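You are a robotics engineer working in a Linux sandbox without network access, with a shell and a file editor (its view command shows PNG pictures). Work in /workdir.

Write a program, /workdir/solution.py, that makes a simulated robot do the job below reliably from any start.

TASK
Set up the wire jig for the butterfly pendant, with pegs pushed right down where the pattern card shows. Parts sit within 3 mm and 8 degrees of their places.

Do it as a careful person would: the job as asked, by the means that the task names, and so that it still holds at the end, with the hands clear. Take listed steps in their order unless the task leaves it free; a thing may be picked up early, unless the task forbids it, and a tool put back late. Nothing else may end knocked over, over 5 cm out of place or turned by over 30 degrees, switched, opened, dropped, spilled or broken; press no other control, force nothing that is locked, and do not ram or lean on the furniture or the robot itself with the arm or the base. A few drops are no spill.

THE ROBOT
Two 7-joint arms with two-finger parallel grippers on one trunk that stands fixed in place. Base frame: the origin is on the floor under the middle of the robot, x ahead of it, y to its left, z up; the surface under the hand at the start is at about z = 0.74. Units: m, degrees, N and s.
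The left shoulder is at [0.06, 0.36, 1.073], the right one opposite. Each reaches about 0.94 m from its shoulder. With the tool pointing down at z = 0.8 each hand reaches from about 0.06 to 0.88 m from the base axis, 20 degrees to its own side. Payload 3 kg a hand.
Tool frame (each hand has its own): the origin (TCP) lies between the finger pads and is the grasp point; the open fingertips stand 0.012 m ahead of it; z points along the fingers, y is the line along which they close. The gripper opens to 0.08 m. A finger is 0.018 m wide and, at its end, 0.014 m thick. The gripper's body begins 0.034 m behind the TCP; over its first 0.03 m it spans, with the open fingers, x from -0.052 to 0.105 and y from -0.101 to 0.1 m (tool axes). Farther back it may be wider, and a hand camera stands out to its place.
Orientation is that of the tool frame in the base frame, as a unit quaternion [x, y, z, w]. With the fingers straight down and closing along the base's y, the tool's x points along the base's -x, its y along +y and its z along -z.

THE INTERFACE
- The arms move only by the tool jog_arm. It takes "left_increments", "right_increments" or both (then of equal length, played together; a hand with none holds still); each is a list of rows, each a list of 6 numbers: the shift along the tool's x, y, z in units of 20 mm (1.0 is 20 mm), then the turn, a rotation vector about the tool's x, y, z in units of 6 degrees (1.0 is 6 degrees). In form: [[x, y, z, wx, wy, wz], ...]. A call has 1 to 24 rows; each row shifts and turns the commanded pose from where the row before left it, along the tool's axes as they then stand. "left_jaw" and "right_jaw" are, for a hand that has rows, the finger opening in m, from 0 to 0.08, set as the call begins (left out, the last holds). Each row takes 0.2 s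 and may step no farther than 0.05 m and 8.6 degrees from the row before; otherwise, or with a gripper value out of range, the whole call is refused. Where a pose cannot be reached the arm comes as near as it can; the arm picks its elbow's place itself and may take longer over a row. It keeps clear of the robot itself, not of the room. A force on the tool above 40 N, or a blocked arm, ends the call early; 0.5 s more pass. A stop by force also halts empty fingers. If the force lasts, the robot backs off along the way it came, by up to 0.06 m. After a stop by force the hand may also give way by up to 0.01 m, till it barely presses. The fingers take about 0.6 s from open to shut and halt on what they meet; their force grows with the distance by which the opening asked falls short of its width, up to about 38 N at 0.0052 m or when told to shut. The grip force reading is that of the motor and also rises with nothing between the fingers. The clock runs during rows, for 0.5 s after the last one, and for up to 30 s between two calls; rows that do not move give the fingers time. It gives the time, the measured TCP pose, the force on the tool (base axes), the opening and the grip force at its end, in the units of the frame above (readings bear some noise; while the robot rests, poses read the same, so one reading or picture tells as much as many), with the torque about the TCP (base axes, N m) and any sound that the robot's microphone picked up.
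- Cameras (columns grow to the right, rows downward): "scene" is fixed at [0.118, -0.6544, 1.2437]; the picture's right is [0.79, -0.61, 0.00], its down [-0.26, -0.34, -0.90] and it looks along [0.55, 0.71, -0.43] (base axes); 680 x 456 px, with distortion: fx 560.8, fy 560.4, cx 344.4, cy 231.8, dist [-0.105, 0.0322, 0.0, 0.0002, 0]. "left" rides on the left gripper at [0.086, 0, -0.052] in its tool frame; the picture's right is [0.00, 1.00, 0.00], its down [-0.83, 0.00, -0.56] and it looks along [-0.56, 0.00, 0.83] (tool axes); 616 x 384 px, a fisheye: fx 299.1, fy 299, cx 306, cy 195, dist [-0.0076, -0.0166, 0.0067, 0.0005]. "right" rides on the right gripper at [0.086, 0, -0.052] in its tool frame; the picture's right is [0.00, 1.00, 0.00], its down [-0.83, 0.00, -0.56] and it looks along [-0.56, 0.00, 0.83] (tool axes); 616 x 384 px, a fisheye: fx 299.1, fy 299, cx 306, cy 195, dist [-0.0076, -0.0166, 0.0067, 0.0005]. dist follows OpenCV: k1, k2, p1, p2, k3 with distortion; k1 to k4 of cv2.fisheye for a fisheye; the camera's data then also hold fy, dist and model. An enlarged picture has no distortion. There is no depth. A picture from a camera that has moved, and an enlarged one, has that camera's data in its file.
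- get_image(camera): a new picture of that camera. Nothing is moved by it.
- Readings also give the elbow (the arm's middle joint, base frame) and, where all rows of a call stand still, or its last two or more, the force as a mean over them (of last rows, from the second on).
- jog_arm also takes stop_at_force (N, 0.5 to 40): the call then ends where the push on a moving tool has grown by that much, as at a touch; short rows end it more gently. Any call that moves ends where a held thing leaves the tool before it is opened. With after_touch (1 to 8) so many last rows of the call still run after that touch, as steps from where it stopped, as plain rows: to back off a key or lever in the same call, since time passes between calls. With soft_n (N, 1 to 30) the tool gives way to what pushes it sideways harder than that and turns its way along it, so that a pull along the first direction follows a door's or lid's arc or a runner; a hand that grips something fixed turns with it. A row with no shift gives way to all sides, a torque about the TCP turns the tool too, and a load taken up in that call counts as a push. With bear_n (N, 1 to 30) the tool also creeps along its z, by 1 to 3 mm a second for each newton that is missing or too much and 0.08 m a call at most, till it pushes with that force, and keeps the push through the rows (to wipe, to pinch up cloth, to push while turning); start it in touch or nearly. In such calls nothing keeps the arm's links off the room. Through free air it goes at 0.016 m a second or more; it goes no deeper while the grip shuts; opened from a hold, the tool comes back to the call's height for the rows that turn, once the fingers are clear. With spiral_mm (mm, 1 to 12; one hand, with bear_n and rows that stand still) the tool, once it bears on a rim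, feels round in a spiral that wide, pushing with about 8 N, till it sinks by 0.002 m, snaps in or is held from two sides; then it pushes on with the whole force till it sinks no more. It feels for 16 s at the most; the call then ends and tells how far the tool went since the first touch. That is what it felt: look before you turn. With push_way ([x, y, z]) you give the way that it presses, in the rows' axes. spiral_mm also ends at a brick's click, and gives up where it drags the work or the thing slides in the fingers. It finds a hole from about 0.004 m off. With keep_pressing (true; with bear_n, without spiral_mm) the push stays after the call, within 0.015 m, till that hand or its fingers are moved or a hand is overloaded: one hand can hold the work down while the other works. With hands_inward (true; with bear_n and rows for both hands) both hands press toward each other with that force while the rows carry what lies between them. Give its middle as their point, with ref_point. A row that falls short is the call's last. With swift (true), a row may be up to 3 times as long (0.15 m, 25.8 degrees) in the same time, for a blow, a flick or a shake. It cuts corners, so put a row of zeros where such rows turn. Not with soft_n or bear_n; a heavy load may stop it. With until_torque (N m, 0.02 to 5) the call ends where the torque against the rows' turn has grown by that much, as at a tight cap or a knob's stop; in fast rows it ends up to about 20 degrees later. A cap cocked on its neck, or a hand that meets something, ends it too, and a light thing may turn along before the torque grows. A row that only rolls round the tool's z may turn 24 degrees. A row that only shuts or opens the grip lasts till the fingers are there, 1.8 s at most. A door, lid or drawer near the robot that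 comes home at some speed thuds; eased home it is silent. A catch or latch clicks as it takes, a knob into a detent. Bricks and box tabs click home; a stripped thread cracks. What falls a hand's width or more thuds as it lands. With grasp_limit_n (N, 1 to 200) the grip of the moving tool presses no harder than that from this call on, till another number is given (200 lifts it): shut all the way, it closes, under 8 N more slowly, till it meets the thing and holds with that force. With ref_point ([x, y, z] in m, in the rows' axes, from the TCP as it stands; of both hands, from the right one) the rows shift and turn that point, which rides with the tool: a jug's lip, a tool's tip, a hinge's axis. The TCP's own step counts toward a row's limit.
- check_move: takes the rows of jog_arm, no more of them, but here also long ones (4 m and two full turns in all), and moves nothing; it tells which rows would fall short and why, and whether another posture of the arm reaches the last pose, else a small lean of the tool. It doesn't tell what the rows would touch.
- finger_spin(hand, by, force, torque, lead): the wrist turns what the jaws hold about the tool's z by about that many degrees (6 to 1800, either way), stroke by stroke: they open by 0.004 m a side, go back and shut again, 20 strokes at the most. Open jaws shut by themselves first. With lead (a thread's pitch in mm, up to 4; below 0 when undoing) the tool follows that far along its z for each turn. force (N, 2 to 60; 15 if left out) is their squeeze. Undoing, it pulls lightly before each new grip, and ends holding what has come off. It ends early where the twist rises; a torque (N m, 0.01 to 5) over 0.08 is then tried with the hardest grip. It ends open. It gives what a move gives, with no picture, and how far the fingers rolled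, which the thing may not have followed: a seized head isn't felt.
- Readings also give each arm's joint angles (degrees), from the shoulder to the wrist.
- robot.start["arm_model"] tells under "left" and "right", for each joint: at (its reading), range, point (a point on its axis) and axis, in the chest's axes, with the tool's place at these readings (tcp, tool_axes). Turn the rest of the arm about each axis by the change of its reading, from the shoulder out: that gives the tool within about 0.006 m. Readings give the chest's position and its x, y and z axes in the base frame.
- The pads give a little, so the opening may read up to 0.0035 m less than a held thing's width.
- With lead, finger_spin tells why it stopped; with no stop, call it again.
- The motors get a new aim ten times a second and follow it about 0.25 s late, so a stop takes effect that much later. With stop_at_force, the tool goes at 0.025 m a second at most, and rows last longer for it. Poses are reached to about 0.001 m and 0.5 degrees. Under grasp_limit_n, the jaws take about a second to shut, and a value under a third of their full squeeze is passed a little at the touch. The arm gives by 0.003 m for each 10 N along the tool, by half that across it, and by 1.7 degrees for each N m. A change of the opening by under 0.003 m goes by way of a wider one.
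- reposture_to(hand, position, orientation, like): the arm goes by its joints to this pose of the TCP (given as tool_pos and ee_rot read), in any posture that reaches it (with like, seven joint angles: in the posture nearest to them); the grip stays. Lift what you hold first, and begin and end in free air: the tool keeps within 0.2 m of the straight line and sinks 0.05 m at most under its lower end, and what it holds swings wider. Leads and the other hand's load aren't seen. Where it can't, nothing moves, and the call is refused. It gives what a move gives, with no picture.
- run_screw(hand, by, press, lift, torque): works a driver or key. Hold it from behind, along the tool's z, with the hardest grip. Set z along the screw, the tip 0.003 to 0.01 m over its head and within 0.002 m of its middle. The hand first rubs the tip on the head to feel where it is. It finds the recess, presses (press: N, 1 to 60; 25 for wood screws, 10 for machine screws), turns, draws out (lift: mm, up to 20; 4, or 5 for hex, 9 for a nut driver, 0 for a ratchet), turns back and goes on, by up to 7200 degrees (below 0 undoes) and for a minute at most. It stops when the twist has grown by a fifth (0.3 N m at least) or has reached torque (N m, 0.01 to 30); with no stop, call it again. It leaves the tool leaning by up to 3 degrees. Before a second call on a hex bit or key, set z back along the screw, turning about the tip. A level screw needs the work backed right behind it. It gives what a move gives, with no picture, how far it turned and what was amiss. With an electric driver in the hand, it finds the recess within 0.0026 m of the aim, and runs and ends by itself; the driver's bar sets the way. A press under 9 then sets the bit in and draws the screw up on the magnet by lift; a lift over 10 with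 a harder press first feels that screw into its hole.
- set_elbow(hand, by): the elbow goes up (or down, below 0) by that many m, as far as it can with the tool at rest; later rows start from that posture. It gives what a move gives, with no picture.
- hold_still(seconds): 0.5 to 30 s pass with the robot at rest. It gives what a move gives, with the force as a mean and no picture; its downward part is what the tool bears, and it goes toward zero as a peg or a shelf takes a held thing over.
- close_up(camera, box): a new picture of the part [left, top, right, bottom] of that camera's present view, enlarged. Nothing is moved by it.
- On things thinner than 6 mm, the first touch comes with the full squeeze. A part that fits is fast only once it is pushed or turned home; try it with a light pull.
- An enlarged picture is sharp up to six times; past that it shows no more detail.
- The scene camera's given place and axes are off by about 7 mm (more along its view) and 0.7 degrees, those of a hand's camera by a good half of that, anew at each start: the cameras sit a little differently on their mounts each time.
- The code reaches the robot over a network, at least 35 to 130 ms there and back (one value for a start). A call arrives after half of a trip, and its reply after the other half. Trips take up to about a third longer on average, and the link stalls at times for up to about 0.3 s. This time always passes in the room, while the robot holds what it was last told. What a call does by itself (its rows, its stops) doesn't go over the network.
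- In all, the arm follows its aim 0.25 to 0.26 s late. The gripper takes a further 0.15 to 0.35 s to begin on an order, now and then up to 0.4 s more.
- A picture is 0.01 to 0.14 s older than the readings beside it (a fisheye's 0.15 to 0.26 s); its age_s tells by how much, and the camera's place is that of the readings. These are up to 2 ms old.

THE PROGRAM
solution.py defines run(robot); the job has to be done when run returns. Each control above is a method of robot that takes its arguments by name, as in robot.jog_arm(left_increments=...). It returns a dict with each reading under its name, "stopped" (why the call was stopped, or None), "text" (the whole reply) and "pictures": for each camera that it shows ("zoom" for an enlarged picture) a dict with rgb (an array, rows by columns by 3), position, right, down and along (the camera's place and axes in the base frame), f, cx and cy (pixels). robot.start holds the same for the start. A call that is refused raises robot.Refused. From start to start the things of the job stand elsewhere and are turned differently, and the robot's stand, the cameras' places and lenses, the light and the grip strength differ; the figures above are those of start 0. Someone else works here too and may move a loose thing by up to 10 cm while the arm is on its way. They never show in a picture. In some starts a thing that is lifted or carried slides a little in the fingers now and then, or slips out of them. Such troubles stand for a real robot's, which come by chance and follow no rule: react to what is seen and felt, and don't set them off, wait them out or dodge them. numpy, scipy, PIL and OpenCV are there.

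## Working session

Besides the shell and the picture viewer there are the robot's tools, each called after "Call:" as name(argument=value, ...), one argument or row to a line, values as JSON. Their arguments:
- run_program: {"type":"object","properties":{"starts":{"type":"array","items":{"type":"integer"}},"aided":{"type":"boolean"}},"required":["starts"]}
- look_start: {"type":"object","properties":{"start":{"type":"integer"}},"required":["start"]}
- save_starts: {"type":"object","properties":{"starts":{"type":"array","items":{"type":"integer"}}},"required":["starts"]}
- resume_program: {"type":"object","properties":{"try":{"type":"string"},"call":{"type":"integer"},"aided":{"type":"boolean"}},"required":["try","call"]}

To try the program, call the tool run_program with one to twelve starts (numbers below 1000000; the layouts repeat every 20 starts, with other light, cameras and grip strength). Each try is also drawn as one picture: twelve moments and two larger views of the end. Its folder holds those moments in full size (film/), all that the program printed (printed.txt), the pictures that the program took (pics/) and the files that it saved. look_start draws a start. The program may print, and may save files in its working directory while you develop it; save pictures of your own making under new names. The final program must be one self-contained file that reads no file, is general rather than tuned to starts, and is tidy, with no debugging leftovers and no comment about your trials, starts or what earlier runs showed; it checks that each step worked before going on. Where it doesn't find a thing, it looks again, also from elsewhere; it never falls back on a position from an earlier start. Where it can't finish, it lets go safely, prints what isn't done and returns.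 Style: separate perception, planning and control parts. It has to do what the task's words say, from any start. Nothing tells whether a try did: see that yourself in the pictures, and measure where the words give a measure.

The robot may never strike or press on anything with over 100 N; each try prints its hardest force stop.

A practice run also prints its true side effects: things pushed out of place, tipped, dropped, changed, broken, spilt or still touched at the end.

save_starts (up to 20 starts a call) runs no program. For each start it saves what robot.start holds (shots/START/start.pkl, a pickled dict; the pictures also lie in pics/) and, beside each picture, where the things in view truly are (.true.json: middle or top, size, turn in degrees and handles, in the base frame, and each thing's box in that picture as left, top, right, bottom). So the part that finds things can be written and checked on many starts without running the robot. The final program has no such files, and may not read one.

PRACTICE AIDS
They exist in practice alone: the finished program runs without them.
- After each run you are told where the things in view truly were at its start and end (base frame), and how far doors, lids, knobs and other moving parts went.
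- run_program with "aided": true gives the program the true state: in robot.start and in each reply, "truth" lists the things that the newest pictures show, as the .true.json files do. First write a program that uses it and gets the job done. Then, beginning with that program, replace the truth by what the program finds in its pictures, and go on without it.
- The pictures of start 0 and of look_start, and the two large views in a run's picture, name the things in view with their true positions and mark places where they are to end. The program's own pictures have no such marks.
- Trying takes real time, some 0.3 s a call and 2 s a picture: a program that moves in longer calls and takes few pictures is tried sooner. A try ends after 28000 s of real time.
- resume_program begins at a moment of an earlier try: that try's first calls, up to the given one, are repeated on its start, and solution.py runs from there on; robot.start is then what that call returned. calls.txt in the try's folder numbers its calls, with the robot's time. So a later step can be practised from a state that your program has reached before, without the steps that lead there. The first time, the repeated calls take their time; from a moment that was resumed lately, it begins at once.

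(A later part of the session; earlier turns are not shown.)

Call:
run_program(
  starts=[2,6,7,8,9,11,15,16,17,18,19],
  aided=true,
)

```text
start 2: the program ran to its end; ended at 641 s after 369 calls; force stops 0; side effects: none; picture: runs/014_start2/film.png
truly, at the start (base frame, m): wire jig plate middle [0.641, 0.046, 0.748], turned 57.0 degrees; blue jig peg middle [0.731, 0.454, 0.755], turned -141.0 degrees; gold jig peg middle [0.663, 0.321, 0.761], turned 82.0 degrees; red jig peg middle [0.657, 0.274, 0.761], turned 82.0 degrees; black jig peg middle [0.72, 0.385, 0.746], turned -121.0 degrees; black jig peg middle [0.698, 0.22, 0.761], turned 82.0 degrees; black jig peg middle [0.688, -0.312, 0.746], turned -121.0 degrees; red jig peg middle [0.67, -0.142, 0.761], turned 90.0 degrees; blue jig peg middle [0.67, -0.19, 0.761], turned 90.0 degrees; red jig peg middle [0.67, -0.238, 0.761], turned 90.0 degrees; black jig peg middle [0.718, -0.142, 0.761], turned 90.0 degrees; gold jig peg middle [0.75, -0.299, 0.755], turned 56.0 degrees; green jig peg middle [0.603, 0.233, 0.761], turned 82.0 degrees; green jig peg middle [0.65, 0.226, 0.761], turned 82.0 degrees; green jig peg middle [0.622, -0.142, 0.761], turned 90.0 degrees; dark peg block middle [0.67, -0.19, 0.749], turned -90.0 degrees
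truly, at the end (base frame, m): wire jig plate middle [0.64, 0.044, 0.748], turned 58.0 degrees; blue jig peg middle [0.689, 0.056, 0.759], turned -96.0 degrees; gold jig peg middle [0.638, 0.109, 0.759], turned 27.0 degrees; red jig peg middle [0.624, 0.053, 0.759], turned 68.0 degrees; black jig peg middle [0.585, 0.057, 0.759], turned -45.0 degrees; black jig peg middle [0.603, 0.088, 0.759], turned 82.0 degrees; black jig peg middle [0.659, 0.075, 0.759], turned -150.0 degrees; red jig peg middle [0.685, 0.016, 0.759], turned 90.0 degrees; blue jig peg middle [0.651, -0.006, 0.759], turned 74.0 degrees; red jig peg middle [0.655, 0.035, 0.759], turned -165.0 degrees; black jig peg middle [0.621, 0.014, 0.759], turned 105.0 degrees; gold jig peg middle [0.58, 0.018, 0.759], turned 86.0 degrees; pale peg block middle [0.657, 0.274, 0.749], turned -98.0 degrees; green jig peg middle [0.603, 0.233, 0.761], turned 82.0 degrees; green jig peg middle [0.65, 0.226, 0.761], turned 82.0 degrees; dark peg block middle [0.669, -0.19, 0.749], turned -90.0 degrees
Taking stock again: a blue peg is not where it was
gold peg set in B2
Taking stock again: the plate is not where it was
gold peg set in B8
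red peg set in C5
black peg set in A6
black peg set in D3
red peg set in G5
blue peg set in F3
red peg set in E5
blue peg set in F7
black peg set in A4
black peg set in D7
The jig is set up.

start 6: the program ran to its end; ended at 606 s after 353 calls; force stops 0; side effects: none; picture: runs/014_start6/film.png
truly, at the start (base frame, m): wire jig plate middle [0.635, 0.073, 0.748], turned 35.0 degrees; blue jig peg middle [0.535, 0.404, 0.755], turned -29.0 degrees; gold jig peg middle [0.725, 0.437, 0.755], turned 154.0 degrees; red jig peg middle [0.667, 0.292, 0.761], turned 88.0 degrees; black jig peg middle [0.716, 0.339, 0.761], turned 88.0 degrees; black jig peg middle [0.75, 0.241, 0.746], turned 175.0 degrees; black jig peg middle [0.55, -0.274, 0.746], turned 108.0 degrees; red jig peg middle [0.786, -0.202, 0.755], turned 123.0 degrees; blue jig peg middle [0.679, -0.201, 0.761], turned 99.0 degrees; red jig peg middle [0.686, -0.249, 0.761], turned 99.0 degrees; black jig peg middle [0.652, -0.091, 0.746], turned -10.0 degrees; gold jig peg middle [0.734, -0.242, 0.761], turned 99.0 degrees; green jig peg middle [0.617, 0.246, 0.761], turned 88.0 degrees; green jig peg middle [0.665, 0.244, 0.761], turned 88.0 degrees; pale peg block middle [0.667, 0.292, 0.749], turned -92.0 degrees; green jig peg middle [0.625, -0.161, 0.761], turned 99.0 degrees
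truly, at the end (base frame, m): wire jig plate middle [0.635, 0.073, 0.748], turned 35.0 degrees; blue jig peg middle [0.685, 0.064, 0.759], turned -59.0 degrees; gold jig peg middle [0.658, 0.134, 0.759], turned 140.0 degrees; red jig peg middle [0.625, 0.089, 0.759], turned 58.0 degrees; black jig peg middle [0.618, 0.128, 0.759], turned 58.0 degrees; black jig peg middle [0.605, 0.053, 0.759], turned -158.0 degrees; black jig peg middle [0.664, 0.094, 0.759], turned -178.0 degrees; red jig peg middle [0.666, 0.029, 0.759], turned 153.0 degrees; blue jig peg middle [0.626, 0.024, 0.759], turned 114.0 degrees; red jig peg middle [0.646, 0.059, 0.759], turned -131.0 degrees; black jig peg middle [0.589, 0.107, 0.759], turned -44.0 degrees; gold jig peg middle [0.57, 0.071, 0.759], turned 129.0 degrees; green jig peg middle [0.617, 0.246, 0.761], turned 88.0 degrees; pale peg block middle [0.667, 0.292, 0.749], turned -92.0 degrees; green jig peg middle [0.665, 0.244, 0.761], turned 88.0 degrees; dark peg block middle [0.68, -0.201, 0.749], turned -81.0 degrees
gold peg set in B8
blue peg set in F7
red peg set in G5
black peg set in A6
red peg set in C5
blue peg set in F3
gold peg set in B2
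red peg set in E5
Taking stock again: a black peg is not where it was
black peg set in D3
black peg set in A4
black peg set in D7
The jig is set up.

start 7: the program ran to its end; ended at 635 s after 347 calls; force stops 0; side effects: none; picture: runs/014_start7/film.png
truly, at the start (base frame, m): wire jig plate middle [0.574, 0.174, 0.748], turned 12.0 degrees; blue jig peg middle [0.61, 0.513, 0.755], turned -116.0 degrees; gold jig peg middle [0.67, 0.438, 0.761], turned 90.0 degrees; red jig peg middle [0.67, 0.39, 0.761], turned 90.0 degrees; black jig peg middle [0.743, 0.533, 0.746], turned -79.0 degrees; black jig peg middle [0.721, 0.239, 0.746], turned 84.0 degrees; black jig peg middle [0.622, -0.138, 0.761], turned 90.0 degrees; red jig peg middle [0.67, -0.042, 0.761], turned 90.0 degrees; blue jig peg middle [0.67, -0.09, 0.761], turned 90.0 degrees; red jig peg middle [0.679, -0.246, 0.755], turned -70.0 degrees; black jig peg middle [0.683, 0.028, 0.746], turned 58.0 degrees; gold jig peg middle [0.718, -0.138, 0.761], turned 90.0 degrees; green jig peg middle [0.622, 0.342, 0.761], turned 90.0 degrees; green jig peg middle [0.67, 0.342, 0.761], turned 90.0 degrees; pale peg block middle [0.67, 0.39, 0.749], turned -90.0 degrees; green jig peg middle [0.622, -0.042, 0.761], turned 90.0 degrees
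truly, at the end (base frame, m): wire jig plate middle [0.574, 0.174, 0.748], turned 12.0 degrees; blue jig peg middle [0.616, 0.147, 0.759], turned -160.0 degrees; gold jig peg middle [0.619, 0.221, 0.759], turned 45.0 degrees; red jig peg middle [0.57, 0.192, 0.759], turned 75.0 degrees; black jig peg middle [0.609, 0.181, 0.759], turned -16.0 degrees; black jig peg middle [0.538, 0.167, 0.759], turned 177.0 degrees; black jig peg middle [0.544, 0.223, 0.759], turned 121.0 degrees; red jig peg middle [0.578, 0.156, 0.759], turned 180.0 degrees; blue jig peg middle [0.547, 0.132, 0.759], turned 89.0 degrees; red jig peg middle [0.586, 0.121, 0.759], turned -37.0 degrees; black jig peg middle [0.58, 0.231, 0.759], turned -106.0 degrees; gold jig peg middle [0.514, 0.198, 0.759], turned 120.0 degrees; green jig peg middle [0.622, 0.342, 0.761], turned 90.0 degrees; green jig peg middle [0.67, 0.342, 0.761], turned 90.0 degrees; pale peg block middle [0.67, 0.39, 0.749], turned -90.0 degrees; teal beaded t-shirt middle [0.876, 0.501, 0.774], its own corners (two of the hem, then the upper outer ends) [[0.955, 0.509, 0.741], [0.884, 0.497, 0.741], [0.827, 0.599, 0.741], [0.93, 0.426, 0.741]], the middle of its top edge [0.789, 0.525, 0.748], 20% lying open
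blue peg set in F7
red peg set in G5
gold peg set in B8
red peg set in C5
red peg set in E5
blue peg set in F3
black peg set in A4
gold peg set in B2
black peg set in D7
Taking stock again: a black peg is not where it was
black peg set in A6
black peg set in D3
The jig is set up.

start 8: the program ran to its end; ended at 648 s after 357 calls; force stops 0; side effects: none; picture: runs/014_start8/film.png
truly, at the start (base frame, m): wire jig plate middle [0.6, 0.131, 0.748], turned 87.0 degrees; blue jig peg middle [0.628, 0.446, 0.755], turned -104.0 degrees; gold jig peg middle [0.67, 0.388, 0.761], turned 90.0 degrees; red jig peg middle [0.67, 0.34, 0.761], turned 90.0 degrees; black jig peg middle [0.722, 0.44, 0.746], turned 0.0 degrees; black jig peg middle [0.745, 0.213, 0.746], turned -51.0 degrees; black jig peg middle [0.652, -0.344, 0.746], turned 168.0 degrees; red jig peg middle [0.675, -0.075, 0.761], turned 92.0 degrees; blue jig peg middle [0.677, -0.123, 0.761], turned 92.0 degrees; red jig peg middle [0.772, -0.28, 0.755], turned 153.0 degrees; black jig peg middle [0.773, -0.082, 0.746], turned 90.0 degrees; gold jig peg middle [0.726, -0.17, 0.761], turned 92.0 degrees; green jig peg middle [0.622, 0.292, 0.761], turned 90.0 degrees; green jig peg middle [0.67, 0.292, 0.761], turned 90.0 degrees; pale peg block middle [0.67, 0.34, 0.749], turned -90.0 degrees; green jig peg middle [0.627, -0.077, 0.761], turned 92.0 degrees
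truly, at the end (base frame, m): wire jig plate middle [0.598, 0.131, 0.748], turned 87.0 degrees; blue jig peg middle [0.636, 0.165, 0.759], turned -133.0 degrees; gold jig peg middle [0.565, 0.186, 0.759], turned 44.0 degrees; red jig peg middle [0.58, 0.132, 0.759], turned 60.0 degrees; black jig peg middle [0.596, 0.095, 0.759], turned 63.0 degrees; black jig peg middle [0.544, 0.116, 0.759], turned -28.0 degrees; black jig peg middle [0.545, 0.152, 0.759], turned 179.0 degrees; red jig peg middle [0.652, 0.129, 0.759], turned 92.0 degrees; blue jig peg middle [0.633, 0.094, 0.759], turned 137.0 degrees; red jig peg middle [0.616, 0.13, 0.759], turned -176.0 degrees; black jig peg middle [0.6, 0.167, 0.759], turned -42.0 degrees; gold jig peg middle [0.56, 0.079, 0.759], turned 123.0 degrees; green jig peg middle [0.622, 0.29, 0.761], turned 90.0 degrees; pale peg block middle [0.67, 0.338, 0.749], turned -90.0 degrees; green jig peg middle [0.67, 0.29, 0.761], turned 90.0 degrees; teal beaded t-shirt middle [0.875, 0.451, 0.774], its own corners (two of the hem, then the upper outer ends) [[0.955, 0.459, 0.741], [0.884, 0.447, 0.741], [0.827, 0.549, 0.741], [0.93, 0.376, 0.741]], the middle of its top edge [0.789, 0.475, 0.748], 20% lying open
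blue peg set in F7
red peg set in E5
gold peg set in B8
red peg set in C5
red peg set in G5
blue peg set in F3
gold peg set in B2
Taking stock again: a black peg is not where it was
black peg set in D3
black peg set in A4
black peg set in D7
black peg set in A6
The jig is set up.

start 9: the program ran to its end; ended at 754 s after 409 calls; force stops 0; side effects: none; picture: runs/014_start9/film.png
truly, at the start (base frame, m): wire jig plate middle [0.527, 0.05, 0.748], turned 167.0 degrees; blue jig peg middle [0.605, 0.391, 0.749], turned 175.0 degrees; gold jig peg middle [0.644, 0.43, 0.755], turned 171.0 degrees; red jig peg middle [0.658, 0.331, 0.761], turned -13.0 degrees; black jig peg middle [0.779, 0.327, 0.746], turned 20.0 degrees; black jig peg middle [0.751, 0.247, 0.746], turned -4.0 degrees; black jig peg middle [0.553, -0.258, 0.746], turned -90.0 degrees; red jig peg middle [0.738, -0.077, 0.755], turned -113.0 degrees; blue jig peg middle [0.649, -0.188, 0.761], turned 91.0 degrees; red jig peg middle [0.65, -0.236, 0.761], turned 91.0 degrees; black jig peg middle [0.677, -0.046, 0.746], turned -130.0 degrees; gold jig peg middle [0.713, -0.288, 0.752], turned 0.0 degrees; green jig peg middle [0.601, 0.24, 0.761], turned 84.0 degrees; green jig peg middle [0.648, 0.236, 0.761], turned 84.0 degrees; green jig peg middle [0.601, -0.141, 0.761], turned 91.0 degrees; dark peg block middle [0.65, -0.188, 0.749], turned -89.0 degrees
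truly, at the end (base frame, m): wire jig plate middle [0.527, 0.05, 0.748], turned 167.0 degrees; blue jig peg middle [0.57, 0.078, 0.759], turned -39.0 degrees; gold jig peg middle [0.466, 0.027, 0.759], turned 125.0 degrees; red jig peg middle [0.539, 0.103, 0.759], turned -43.0 degrees; black jig peg middle [0.532, -0.007, 0.759], turned -73.0 degrees; black jig peg middle [0.498, 0.002, 0.759], turned -102.0 degrees; black jig peg middle [0.492, 0.059, 0.759], turned 144.0 degrees; red jig peg middle [0.523, 0.033, 0.759], turned -99.0 degrees; blue jig peg middle [0.5, 0.093, 0.759], turned 104.0 degrees; red jig peg middle [0.531, 0.067, 0.759], turned 166.0 degrees; black jig peg middle [0.562, 0.043, 0.759], turned -46.0 degrees; gold jig peg middle [0.572, 0.003, 0.759], turned 31.0 degrees; pale peg block middle [0.654, 0.284, 0.749], turned -96.0 degrees; green jig peg middle [0.601, 0.241, 0.761], turned 84.0 degrees; green jig peg middle [0.649, 0.236, 0.761], turned 84.0 degrees; dark peg block middle [0.649, -0.187, 0.749], turned -89.0 degrees
gold peg set in B8
red peg set in C5
red peg set in G5
blue peg set in F7
red peg set in E5
blue peg set in F3
black peg set in A4
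black peg set in A6
black peg set in D3
black peg set in D7
Taking stock again: stopped in row 13 (right hand): the held thing left the tool; the commanded pose is now the measured one
gold peg set in B2
The jig is set up.

start 11: the program ran to its end; ended at 989 s after 506 calls; force stops 0; side effects: none; picture: runs/014_start11/film.png
truly, at the start (base frame, m): wire jig plate middle [0.555, 0.08, 0.748], turned -172.0 degrees; blue jig peg middle [0.651, 0.474, 0.755], turned -113.0 degrees; gold jig peg middle [0.556, 0.307, 0.755], turned -174.0 degrees; red jig peg middle [0.66, 0.292, 0.761], turned 91.0 degrees; black jig peg middle [0.786, 0.369, 0.746], turned 58.0 degrees; black jig peg middle [0.753, 0.106, 0.746], turned -76.0 degrees; black jig peg middle [0.507, -0.179, 0.746], turned -150.0 degrees; red jig peg middle [0.635, -0.068, 0.755], turned -168.0 degrees; blue jig peg middle [0.67, -0.19, 0.761], turned 90.0 degrees; red jig peg middle [0.67, -0.238, 0.761], turned 90.0 degrees; black jig peg middle [0.773, -0.148, 0.746], turned 85.0 degrees; gold jig peg middle [0.746, -0.287, 0.755], turned 129.0 degrees; green jig peg middle [0.622, -0.142, 0.761], turned 90.0 degrees; dark peg block middle [0.67, -0.19, 0.749], turned -90.0 degrees; green jig peg middle [0.613, 0.243, 0.761], turned 91.0 degrees; green jig peg middle [0.661, 0.244, 0.761], turned 91.0 degrees
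truly, at the end (base frame, m): wire jig plate middle [0.555, 0.08, 0.748], turned -172.0 degrees; blue jig peg middle [0.586, 0.12, 0.759], turned -157.0 degrees; gold jig peg middle [0.613, 0.051, 0.759], turned 157.0 degrees; red jig peg middle [0.557, 0.062, 0.759], turned 62.0 degrees; black jig peg middle [0.58, 0.029, 0.759], turned -137.0 degrees; black jig peg middle [0.544, 0.024, 0.759], turned -37.0 degrees; black jig peg middle [0.519, 0.075, 0.759], turned -19.0 degrees; red jig peg middle [0.547, 0.134, 0.759], turned -169.0 degrees; blue jig peg middle [0.515, 0.111, 0.759], turned 0.0 degrees; red jig peg middle [0.552, 0.098, 0.759], turned -162.0 degrees; black jig peg middle [0.591, 0.085, 0.759], turned -81.0 degrees; gold jig peg middle [0.506, 0.037, 0.759], turned -156.0 degrees; pale peg block middle [0.66, 0.291, 0.749], turned -89.0 degrees; green jig peg middle [0.613, 0.243, 0.761], turned 91.0 degrees; green jig peg middle [0.661, 0.244, 0.761], turned 91.0 degrees; dark peg block middle [0.67, -0.191, 0.749], turned -90.0 degrees
blue peg set in F3
gold peg set in B2
red peg set in G5
gold peg set in B8
red peg set in C5
Taking stock again: stopped in row 1 (right hand): the held thing left the tool; the commanded pose is now the measured one
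blue peg set in F7
red peg set in E5
Taking stock again: stopped in row 9 (left hand): the held thing left the tool; the commanded pose is now the measured one
black peg set in A4
black peg set in A6
black peg set in D3
Taking stock again: stopped in row 7 (left hand): the held thing left the tool; the commanded pose is now the measured one
Taking stock again: the right hand did not get hold of the black peg
black peg set in D7
The jig is set up.

start 15: the program ran to its end; ended at 529 s after 306 calls; force stops 0; side effects: none; picture: runs/014_start15/film.png
truly, at the start (base frame, m): wire jig plate middle [0.608, 0.106, 0.748], turned 163.0 degrees; blue jig peg middle [0.709, 0.444, 0.755], turned 86.0 degrees; gold jig peg middle [0.824, 0.355, 0.755], turned -71.0 degrees; red jig peg middle [0.713, 0.338, 0.761], turned 88.0 degrees; black jig peg middle [0.762, 0.384, 0.761], turned 88.0 degrees; black jig peg middle [0.77, 0.163, 0.746], turned -22.0 degrees; black jig peg middle [0.65, -0.214, 0.761], turned 95.0 degrees; red jig peg middle [0.804, -0.041, 0.755], turned -44.0 degrees; blue jig peg middle [0.694, -0.162, 0.761], turned 95.0 degrees; red jig peg middle [0.703, -0.263, 0.748], turned -174.0 degrees; black jig peg middle [0.793, -0.107, 0.746], turned 97.0 degrees; gold jig peg middle [0.746, -0.206, 0.761], turned 95.0 degrees; green jig peg middle [0.663, 0.291, 0.761], turned 88.0 degrees; green jig peg middle [0.711, 0.29, 0.761], turned 88.0 degrees; pale peg block middle [0.713, 0.338, 0.749], turned -92.0 degrees; green jig peg middle [0.642, -0.118, 0.761], turned 95.0 degrees
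truly, at the end (base frame, m): wire jig plate middle [0.607, 0.106, 0.748], turned 163.0 degrees; blue jig peg middle [0.583, 0.151, 0.759], turned 69.0 degrees; gold jig peg middle [0.544, 0.087, 0.759], turned -101.0 degrees; red jig peg middle [0.623, 0.157, 0.759], turned 73.0 degrees; black jig peg middle [0.641, 0.095, 0.759], turned 58.0 degrees; black jig peg middle [0.573, 0.059, 0.759], turned -113.0 degrees; black jig peg middle [0.607, 0.049, 0.759], turned 124.0 degrees; red jig peg middle [0.601, 0.089, 0.759], turned -31.0 degrees; blue jig peg middle [0.652, 0.13, 0.759], turned 169.0 degrees; red jig peg middle [0.612, 0.123, 0.759], turned -20.0 degrees; black jig peg middle [0.572, 0.117, 0.759], turned 20.0 degrees; gold jig peg middle [0.648, 0.056, 0.759], turned 124.0 degrees; green jig peg middle [0.664, 0.291, 0.761], turned 88.0 degrees; pale peg block middle [0.713, 0.338, 0.749], turned -92.0 degrees; green jig peg middle [0.712, 0.29, 0.761], turned 88.0 degrees; dark peg block middle [0.694, -0.162, 0.749], turned -86.0 degrees
blue peg set in F7
gold peg set in B8
red peg set in C5
black peg set in D3
red peg set in G5
blue peg set in F3
gold peg set in B2
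black peg set in A4
black peg set in A6
black peg set in D7
red peg set in E5
The jig is set up.

start 16: the program ran to its end; ended at 705 s after 392 calls; force stops 0; side effects: none; picture: runs/014_start16/film.png
truly, at the start (base frame, m): wire jig plate middle [0.599, 0.095, 0.748], turned 36.0 degrees; blue jig peg middle [0.593, 0.276, 0.755], turned -40.0 degrees; gold jig peg middle [0.702, 0.475, 0.755], turned 16.0 degrees; red jig peg middle [0.708, 0.325, 0.761], turned 89.0 degrees; black jig peg middle [0.789, 0.364, 0.746], turned -179.0 degrees; black jig peg middle [0.785, 0.249, 0.746], turned 112.0 degrees; black jig peg middle [0.681, -0.222, 0.746], turned -69.0 degrees; red jig peg middle [0.72, -0.092, 0.761], turned 90.0 degrees; blue jig peg middle [0.72, -0.14, 0.761], turned 90.0 degrees; red jig peg middle [0.766, -0.269, 0.755], turned -93.0 degrees; black jig peg middle [0.782, -0.032, 0.746], turned 12.0 degrees; gold jig peg middle [0.823, -0.179, 0.752], turned 91.0 degrees; green jig peg middle [0.659, 0.278, 0.761], turned 89.0 degrees; green jig peg middle [0.707, 0.277, 0.761], turned 89.0 degrees; pale peg block middle [0.708, 0.325, 0.749], turned -91.0 degrees; green jig peg middle [0.672, -0.092, 0.761], turned 90.0 degrees
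truly, at the end (base frame, m): wire jig plate middle [0.599, 0.095, 0.748], turned 36.0 degrees; blue jig peg middle [0.649, 0.087, 0.759], turned -56.0 degrees; gold jig peg middle [0.621, 0.156, 0.759], turned -14.0 degrees; red jig peg middle [0.588, 0.11, 0.759], turned 59.0 degrees; black jig peg middle [0.628, 0.116, 0.759], turned 28.0 degrees; black jig peg middle [0.57, 0.074, 0.759], turned 12.0 degrees; black jig peg middle [0.552, 0.128, 0.759], turned -78.0 degrees; red jig peg middle [0.609, 0.081, 0.759], turned 44.0 degrees; blue jig peg middle [0.591, 0.045, 0.759], turned 120.0 degrees; red jig peg middle [0.63, 0.052, 0.759], turned -63.0 degrees; black jig peg middle [0.582, 0.149, 0.759], turned -117.0 degrees; gold jig peg middle [0.534, 0.093, 0.759], turned 161.0 degrees; green jig peg middle [0.665, 0.285, 0.761], turned 78.0 degrees; pale peg block middle [0.707, 0.338, 0.749], turned -84.0 degrees; green jig peg middle [0.712, 0.29, 0.761], turned 110.0 degrees; dark peg block middle [0.72, -0.141, 0.749], turned -90.0 degrees
gold peg set in B8
blue peg set in F7
red peg set in G5
red peg set in C5
red peg set in E5
blue peg set in F3
black peg set in D3
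black peg set in A6
gold peg set in B2
black peg set in A4
black peg set in D7
The jig is set up.

start 17: the program ran to its end; ended at 529 s after 299 calls; force stops 0; side effects: none; picture: runs/014_start17/film.png
truly, at the start (base frame, m): wire jig plate middle [0.676, -0.035, 0.748], turned 86.0 degrees; blue jig peg middle [0.723, 0.303, 0.755], turned 154.0 degrees; gold jig peg middle [0.776, 0.368, 0.755], turned -132.0 degrees; red jig peg middle [0.704, 0.169, 0.761], turned 90.0 degrees; black jig peg middle [0.828, 0.215, 0.746], turned 87.0 degrees; black jig peg middle [0.752, 0.121, 0.761], turned 90.0 degrees; black jig peg middle [0.588, -0.424, 0.746], turned 15.0 degrees; red jig peg middle [0.678, -0.187, 0.755], turned 151.0 degrees; blue jig peg middle [0.694, -0.318, 0.761], turned 102.0 degrees; red jig peg middle [0.704, -0.365, 0.761], turned 102.0 degrees; black jig peg middle [0.752, -0.209, 0.746], turned 93.0 degrees; gold jig peg middle [0.816, -0.299, 0.755], turned 83.0 degrees; green jig peg middle [0.656, 0.121, 0.761], turned 90.0 degrees; green jig peg middle [0.637, -0.281, 0.761], turned 102.0 degrees; green jig peg middle [0.704, 0.121, 0.761], turned 90.0 degrees; dark peg block middle [0.694, -0.318, 0.749], turned -78.0 degrees
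truly, at the end (base frame, m): wire jig plate middle [0.676, -0.035, 0.748], turned 86.0 degrees; blue jig peg middle [0.715, -0.002, 0.759], turned 111.0 degrees; gold jig peg middle [0.644, 0.021, 0.759], turned -155.0 degrees; red jig peg middle [0.658, -0.034, 0.759], turned 73.0 degrees; black jig peg middle [0.674, -0.071, 0.759], turned -60.0 degrees; black jig peg middle [0.623, -0.013, 0.759], turned 120.0 degrees; black jig peg middle [0.62, -0.048, 0.759], turned -94.0 degrees; red jig peg middle [0.694, -0.036, 0.759], turned 167.0 degrees; blue jig peg middle [0.709, -0.073, 0.759], turned 147.0 degrees; red jig peg middle [0.729, -0.039, 0.759], turned 131.0 degrees; black jig peg middle [0.679, 0.001, 0.759], turned -126.0 degrees; gold jig peg middle [0.636, -0.086, 0.759], turned 113.0 degrees; green jig peg middle [0.637, -0.281, 0.761], turned 102.0 degrees; dark peg block middle [0.694, -0.317, 0.749], turned -78.0 degrees; pale peg block middle [0.704, 0.17, 0.749], turned -90.0 degrees; green jig peg middle [0.656, 0.123, 0.761], turned 90.0 degrees
gold peg set in B8
blue peg set in F7
red peg set in E5
gold peg set in B2
red peg set in C5
black peg set in A6
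blue peg set in F3
red peg set in G5
black peg set in D3
black peg set in D7
black peg set in A4
The jig is set up.

start 18: the program ran to its end; ended at 673 s after 364 calls; force stops 0; side effects: none; picture: runs/014_start18/film.png
truly, at the start (base frame, m): wire jig plate middle [0.627, 0.123, 0.748], turned -4.0 degrees; blue jig peg middle [0.619, 0.331, 0.755], turned -91.0 degrees; gold jig peg middle [0.788, 0.437, 0.755], turned 46.0 degrees; red jig peg middle [0.786, 0.337, 0.761], turned 91.0 degrees; black jig peg middle [0.833, 0.386, 0.761], turned 91.0 degrees; black jig peg middle [0.806, 0.149, 0.746], turned 95.0 degrees; black jig peg middle [0.668, -0.138, 0.746], turned -38.0 degrees; red jig peg middle [0.779, 0.054, 0.755], turned 106.0 degrees; blue jig peg middle [0.779, -0.142, 0.761], turned 92.0 degrees; red jig peg middle [0.858, -0.25, 0.755], turned -10.0 degrees; black jig peg middle [0.804, -0.008, 0.746], turned 5.0 degrees; gold jig peg middle [0.837, -0.292, 0.755], turned -159.0 degrees; green jig peg middle [0.74, 0.287, 0.761], turned 91.0 degrees; green jig peg middle [0.729, -0.096, 0.761], turned 92.0 degrees; green jig peg middle [0.788, 0.289, 0.761], turned 91.0 degrees; dark peg block middle [0.779, -0.142, 0.749], turned -88.0 degrees
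truly, at the end (base frame, m): wire jig plate middle [0.627, 0.123, 0.748], turned -4.0 degrees; blue jig peg middle [0.66, 0.085, 0.759], turned -157.0 degrees; gold jig peg middle [0.576, 0.164, 0.759], turned -29.0 degrees; red jig peg middle [0.626, 0.106, 0.759], turned 32.0 degrees; black jig peg middle [0.591, 0.126, 0.759], turned 32.0 degrees; black jig peg middle [0.662, 0.12, 0.759], turned -29.0 degrees; black jig peg middle [0.649, 0.176, 0.759], turned 24.0 degrees; red jig peg middle [0.629, 0.141, 0.759], turned 121.0 degrees; blue jig peg middle [0.588, 0.09, 0.759], turned 122.0 degrees; red jig peg middle [0.622, 0.069, 0.759], turned 35.0 degrees; black jig peg middle [0.613, 0.179, 0.759], turned -120.0 degrees; gold jig peg middle [0.684, 0.155, 0.759], turned -115.0 degrees; green jig peg middle [0.74, 0.287, 0.761], turned 91.0 degrees; pale peg block middle [0.786, 0.337, 0.749], turned -89.0 degrees; green jig peg middle [0.788, 0.289, 0.761], turned 91.0 degrees; dark peg block middle [0.779, -0.143, 0.749], turned -88.0 degrees
gold peg set in B2
Taking stock again: a blue peg is not where it was
red peg set in C5
gold peg set in B8
red peg set in E5
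blue peg set in F3
blue peg set in F7
black peg set in D7
black peg set in A4
black peg set in A6
red peg set in G5
black peg set in D3
The jig is set up.

start 19: the program ran to its end; ended at 587 s after 325 calls; force stops 0; side effects: none; picture: runs/014_start19/film.png
truly, at the start (base frame, m): wire jig plate middle [0.698, 0.095, 0.748], turned 95.0 degrees; blue jig peg middle [0.763, 0.445, 0.755], turned 50.0 degrees; gold jig peg middle [0.744, 0.49, 0.755], turned 23.0 degrees; red jig peg middle [0.72, 0.34, 0.761], turned 90.0 degrees; black jig peg middle [0.768, 0.388, 0.761], turned 90.0 degrees; black jig peg middle [0.742, 0.232, 0.746], turned -105.0 degrees; black jig peg middle [0.601, -0.231, 0.746], turned 170.0 degrees; red jig peg middle [0.72, -0.092, 0.761], turned 90.0 degrees; blue jig peg middle [0.72, -0.14, 0.761], turned 90.0 degrees; red jig peg middle [0.695, -0.268, 0.755], turned -38.0 degrees; black jig peg middle [0.798, -0.041, 0.746], turned -49.0 degrees; gold jig peg middle [0.824, -0.176, 0.752], turned 90.0 degrees; green jig peg middle [0.672, -0.092, 0.761], turned 90.0 degrees; dark peg block middle [0.72, -0.14, 0.749], turned -90.0 degrees; green jig peg middle [0.672, 0.292, 0.761], turned 90.0 degrees; green jig peg middle [0.72, 0.292, 0.761], turned 90.0 degrees
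truly, at the end (base frame, m): wire jig plate middle [0.698, 0.095, 0.748], turned 95.0 degrees; blue jig peg middle [0.731, 0.134, 0.759], turned 37.0 degrees; gold jig peg middle [0.658, 0.146, 0.759], turned 19.0 degrees; red jig peg middle [0.751, 0.099, 0.759], turned 74.0 degrees; black jig peg middle [0.695, 0.131, 0.759], turned 75.0 degrees; black jig peg middle [0.701, 0.06, 0.759], turned -60.0 degrees; black jig peg middle [0.646, 0.073, 0.759], turned -135.0 degrees; red jig peg middle [0.716, 0.097, 0.759], turned 120.0 degrees; blue jig peg middle [0.737, 0.062, 0.759], turned 107.0 degrees; red jig peg middle [0.68, 0.093, 0.759], turned -23.0 degrees; black jig peg middle [0.642, 0.109, 0.759], turned -144.0 degrees; gold jig peg middle [0.667, 0.038, 0.759], turned -48.0 degrees; green jig peg middle [0.672, 0.292, 0.761], turned 90.0 degrees; pale peg block middle [0.72, 0.34, 0.749], turned -90.0 degrees; green jig peg middle [0.72, 0.292, 0.761], turned 90.0 degrees; dark peg block middle [0.72, -0.141, 0.749], turned -90.0 degrees
gold peg set in B8
blue peg set in F7
red peg set in C5
black peg set in D7
red peg set in G5
red peg set in E5
blue peg set in F3
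black peg set in D3
black peg set in A6
gold peg set in B2
black peg set in A4
The jig is set up.
```

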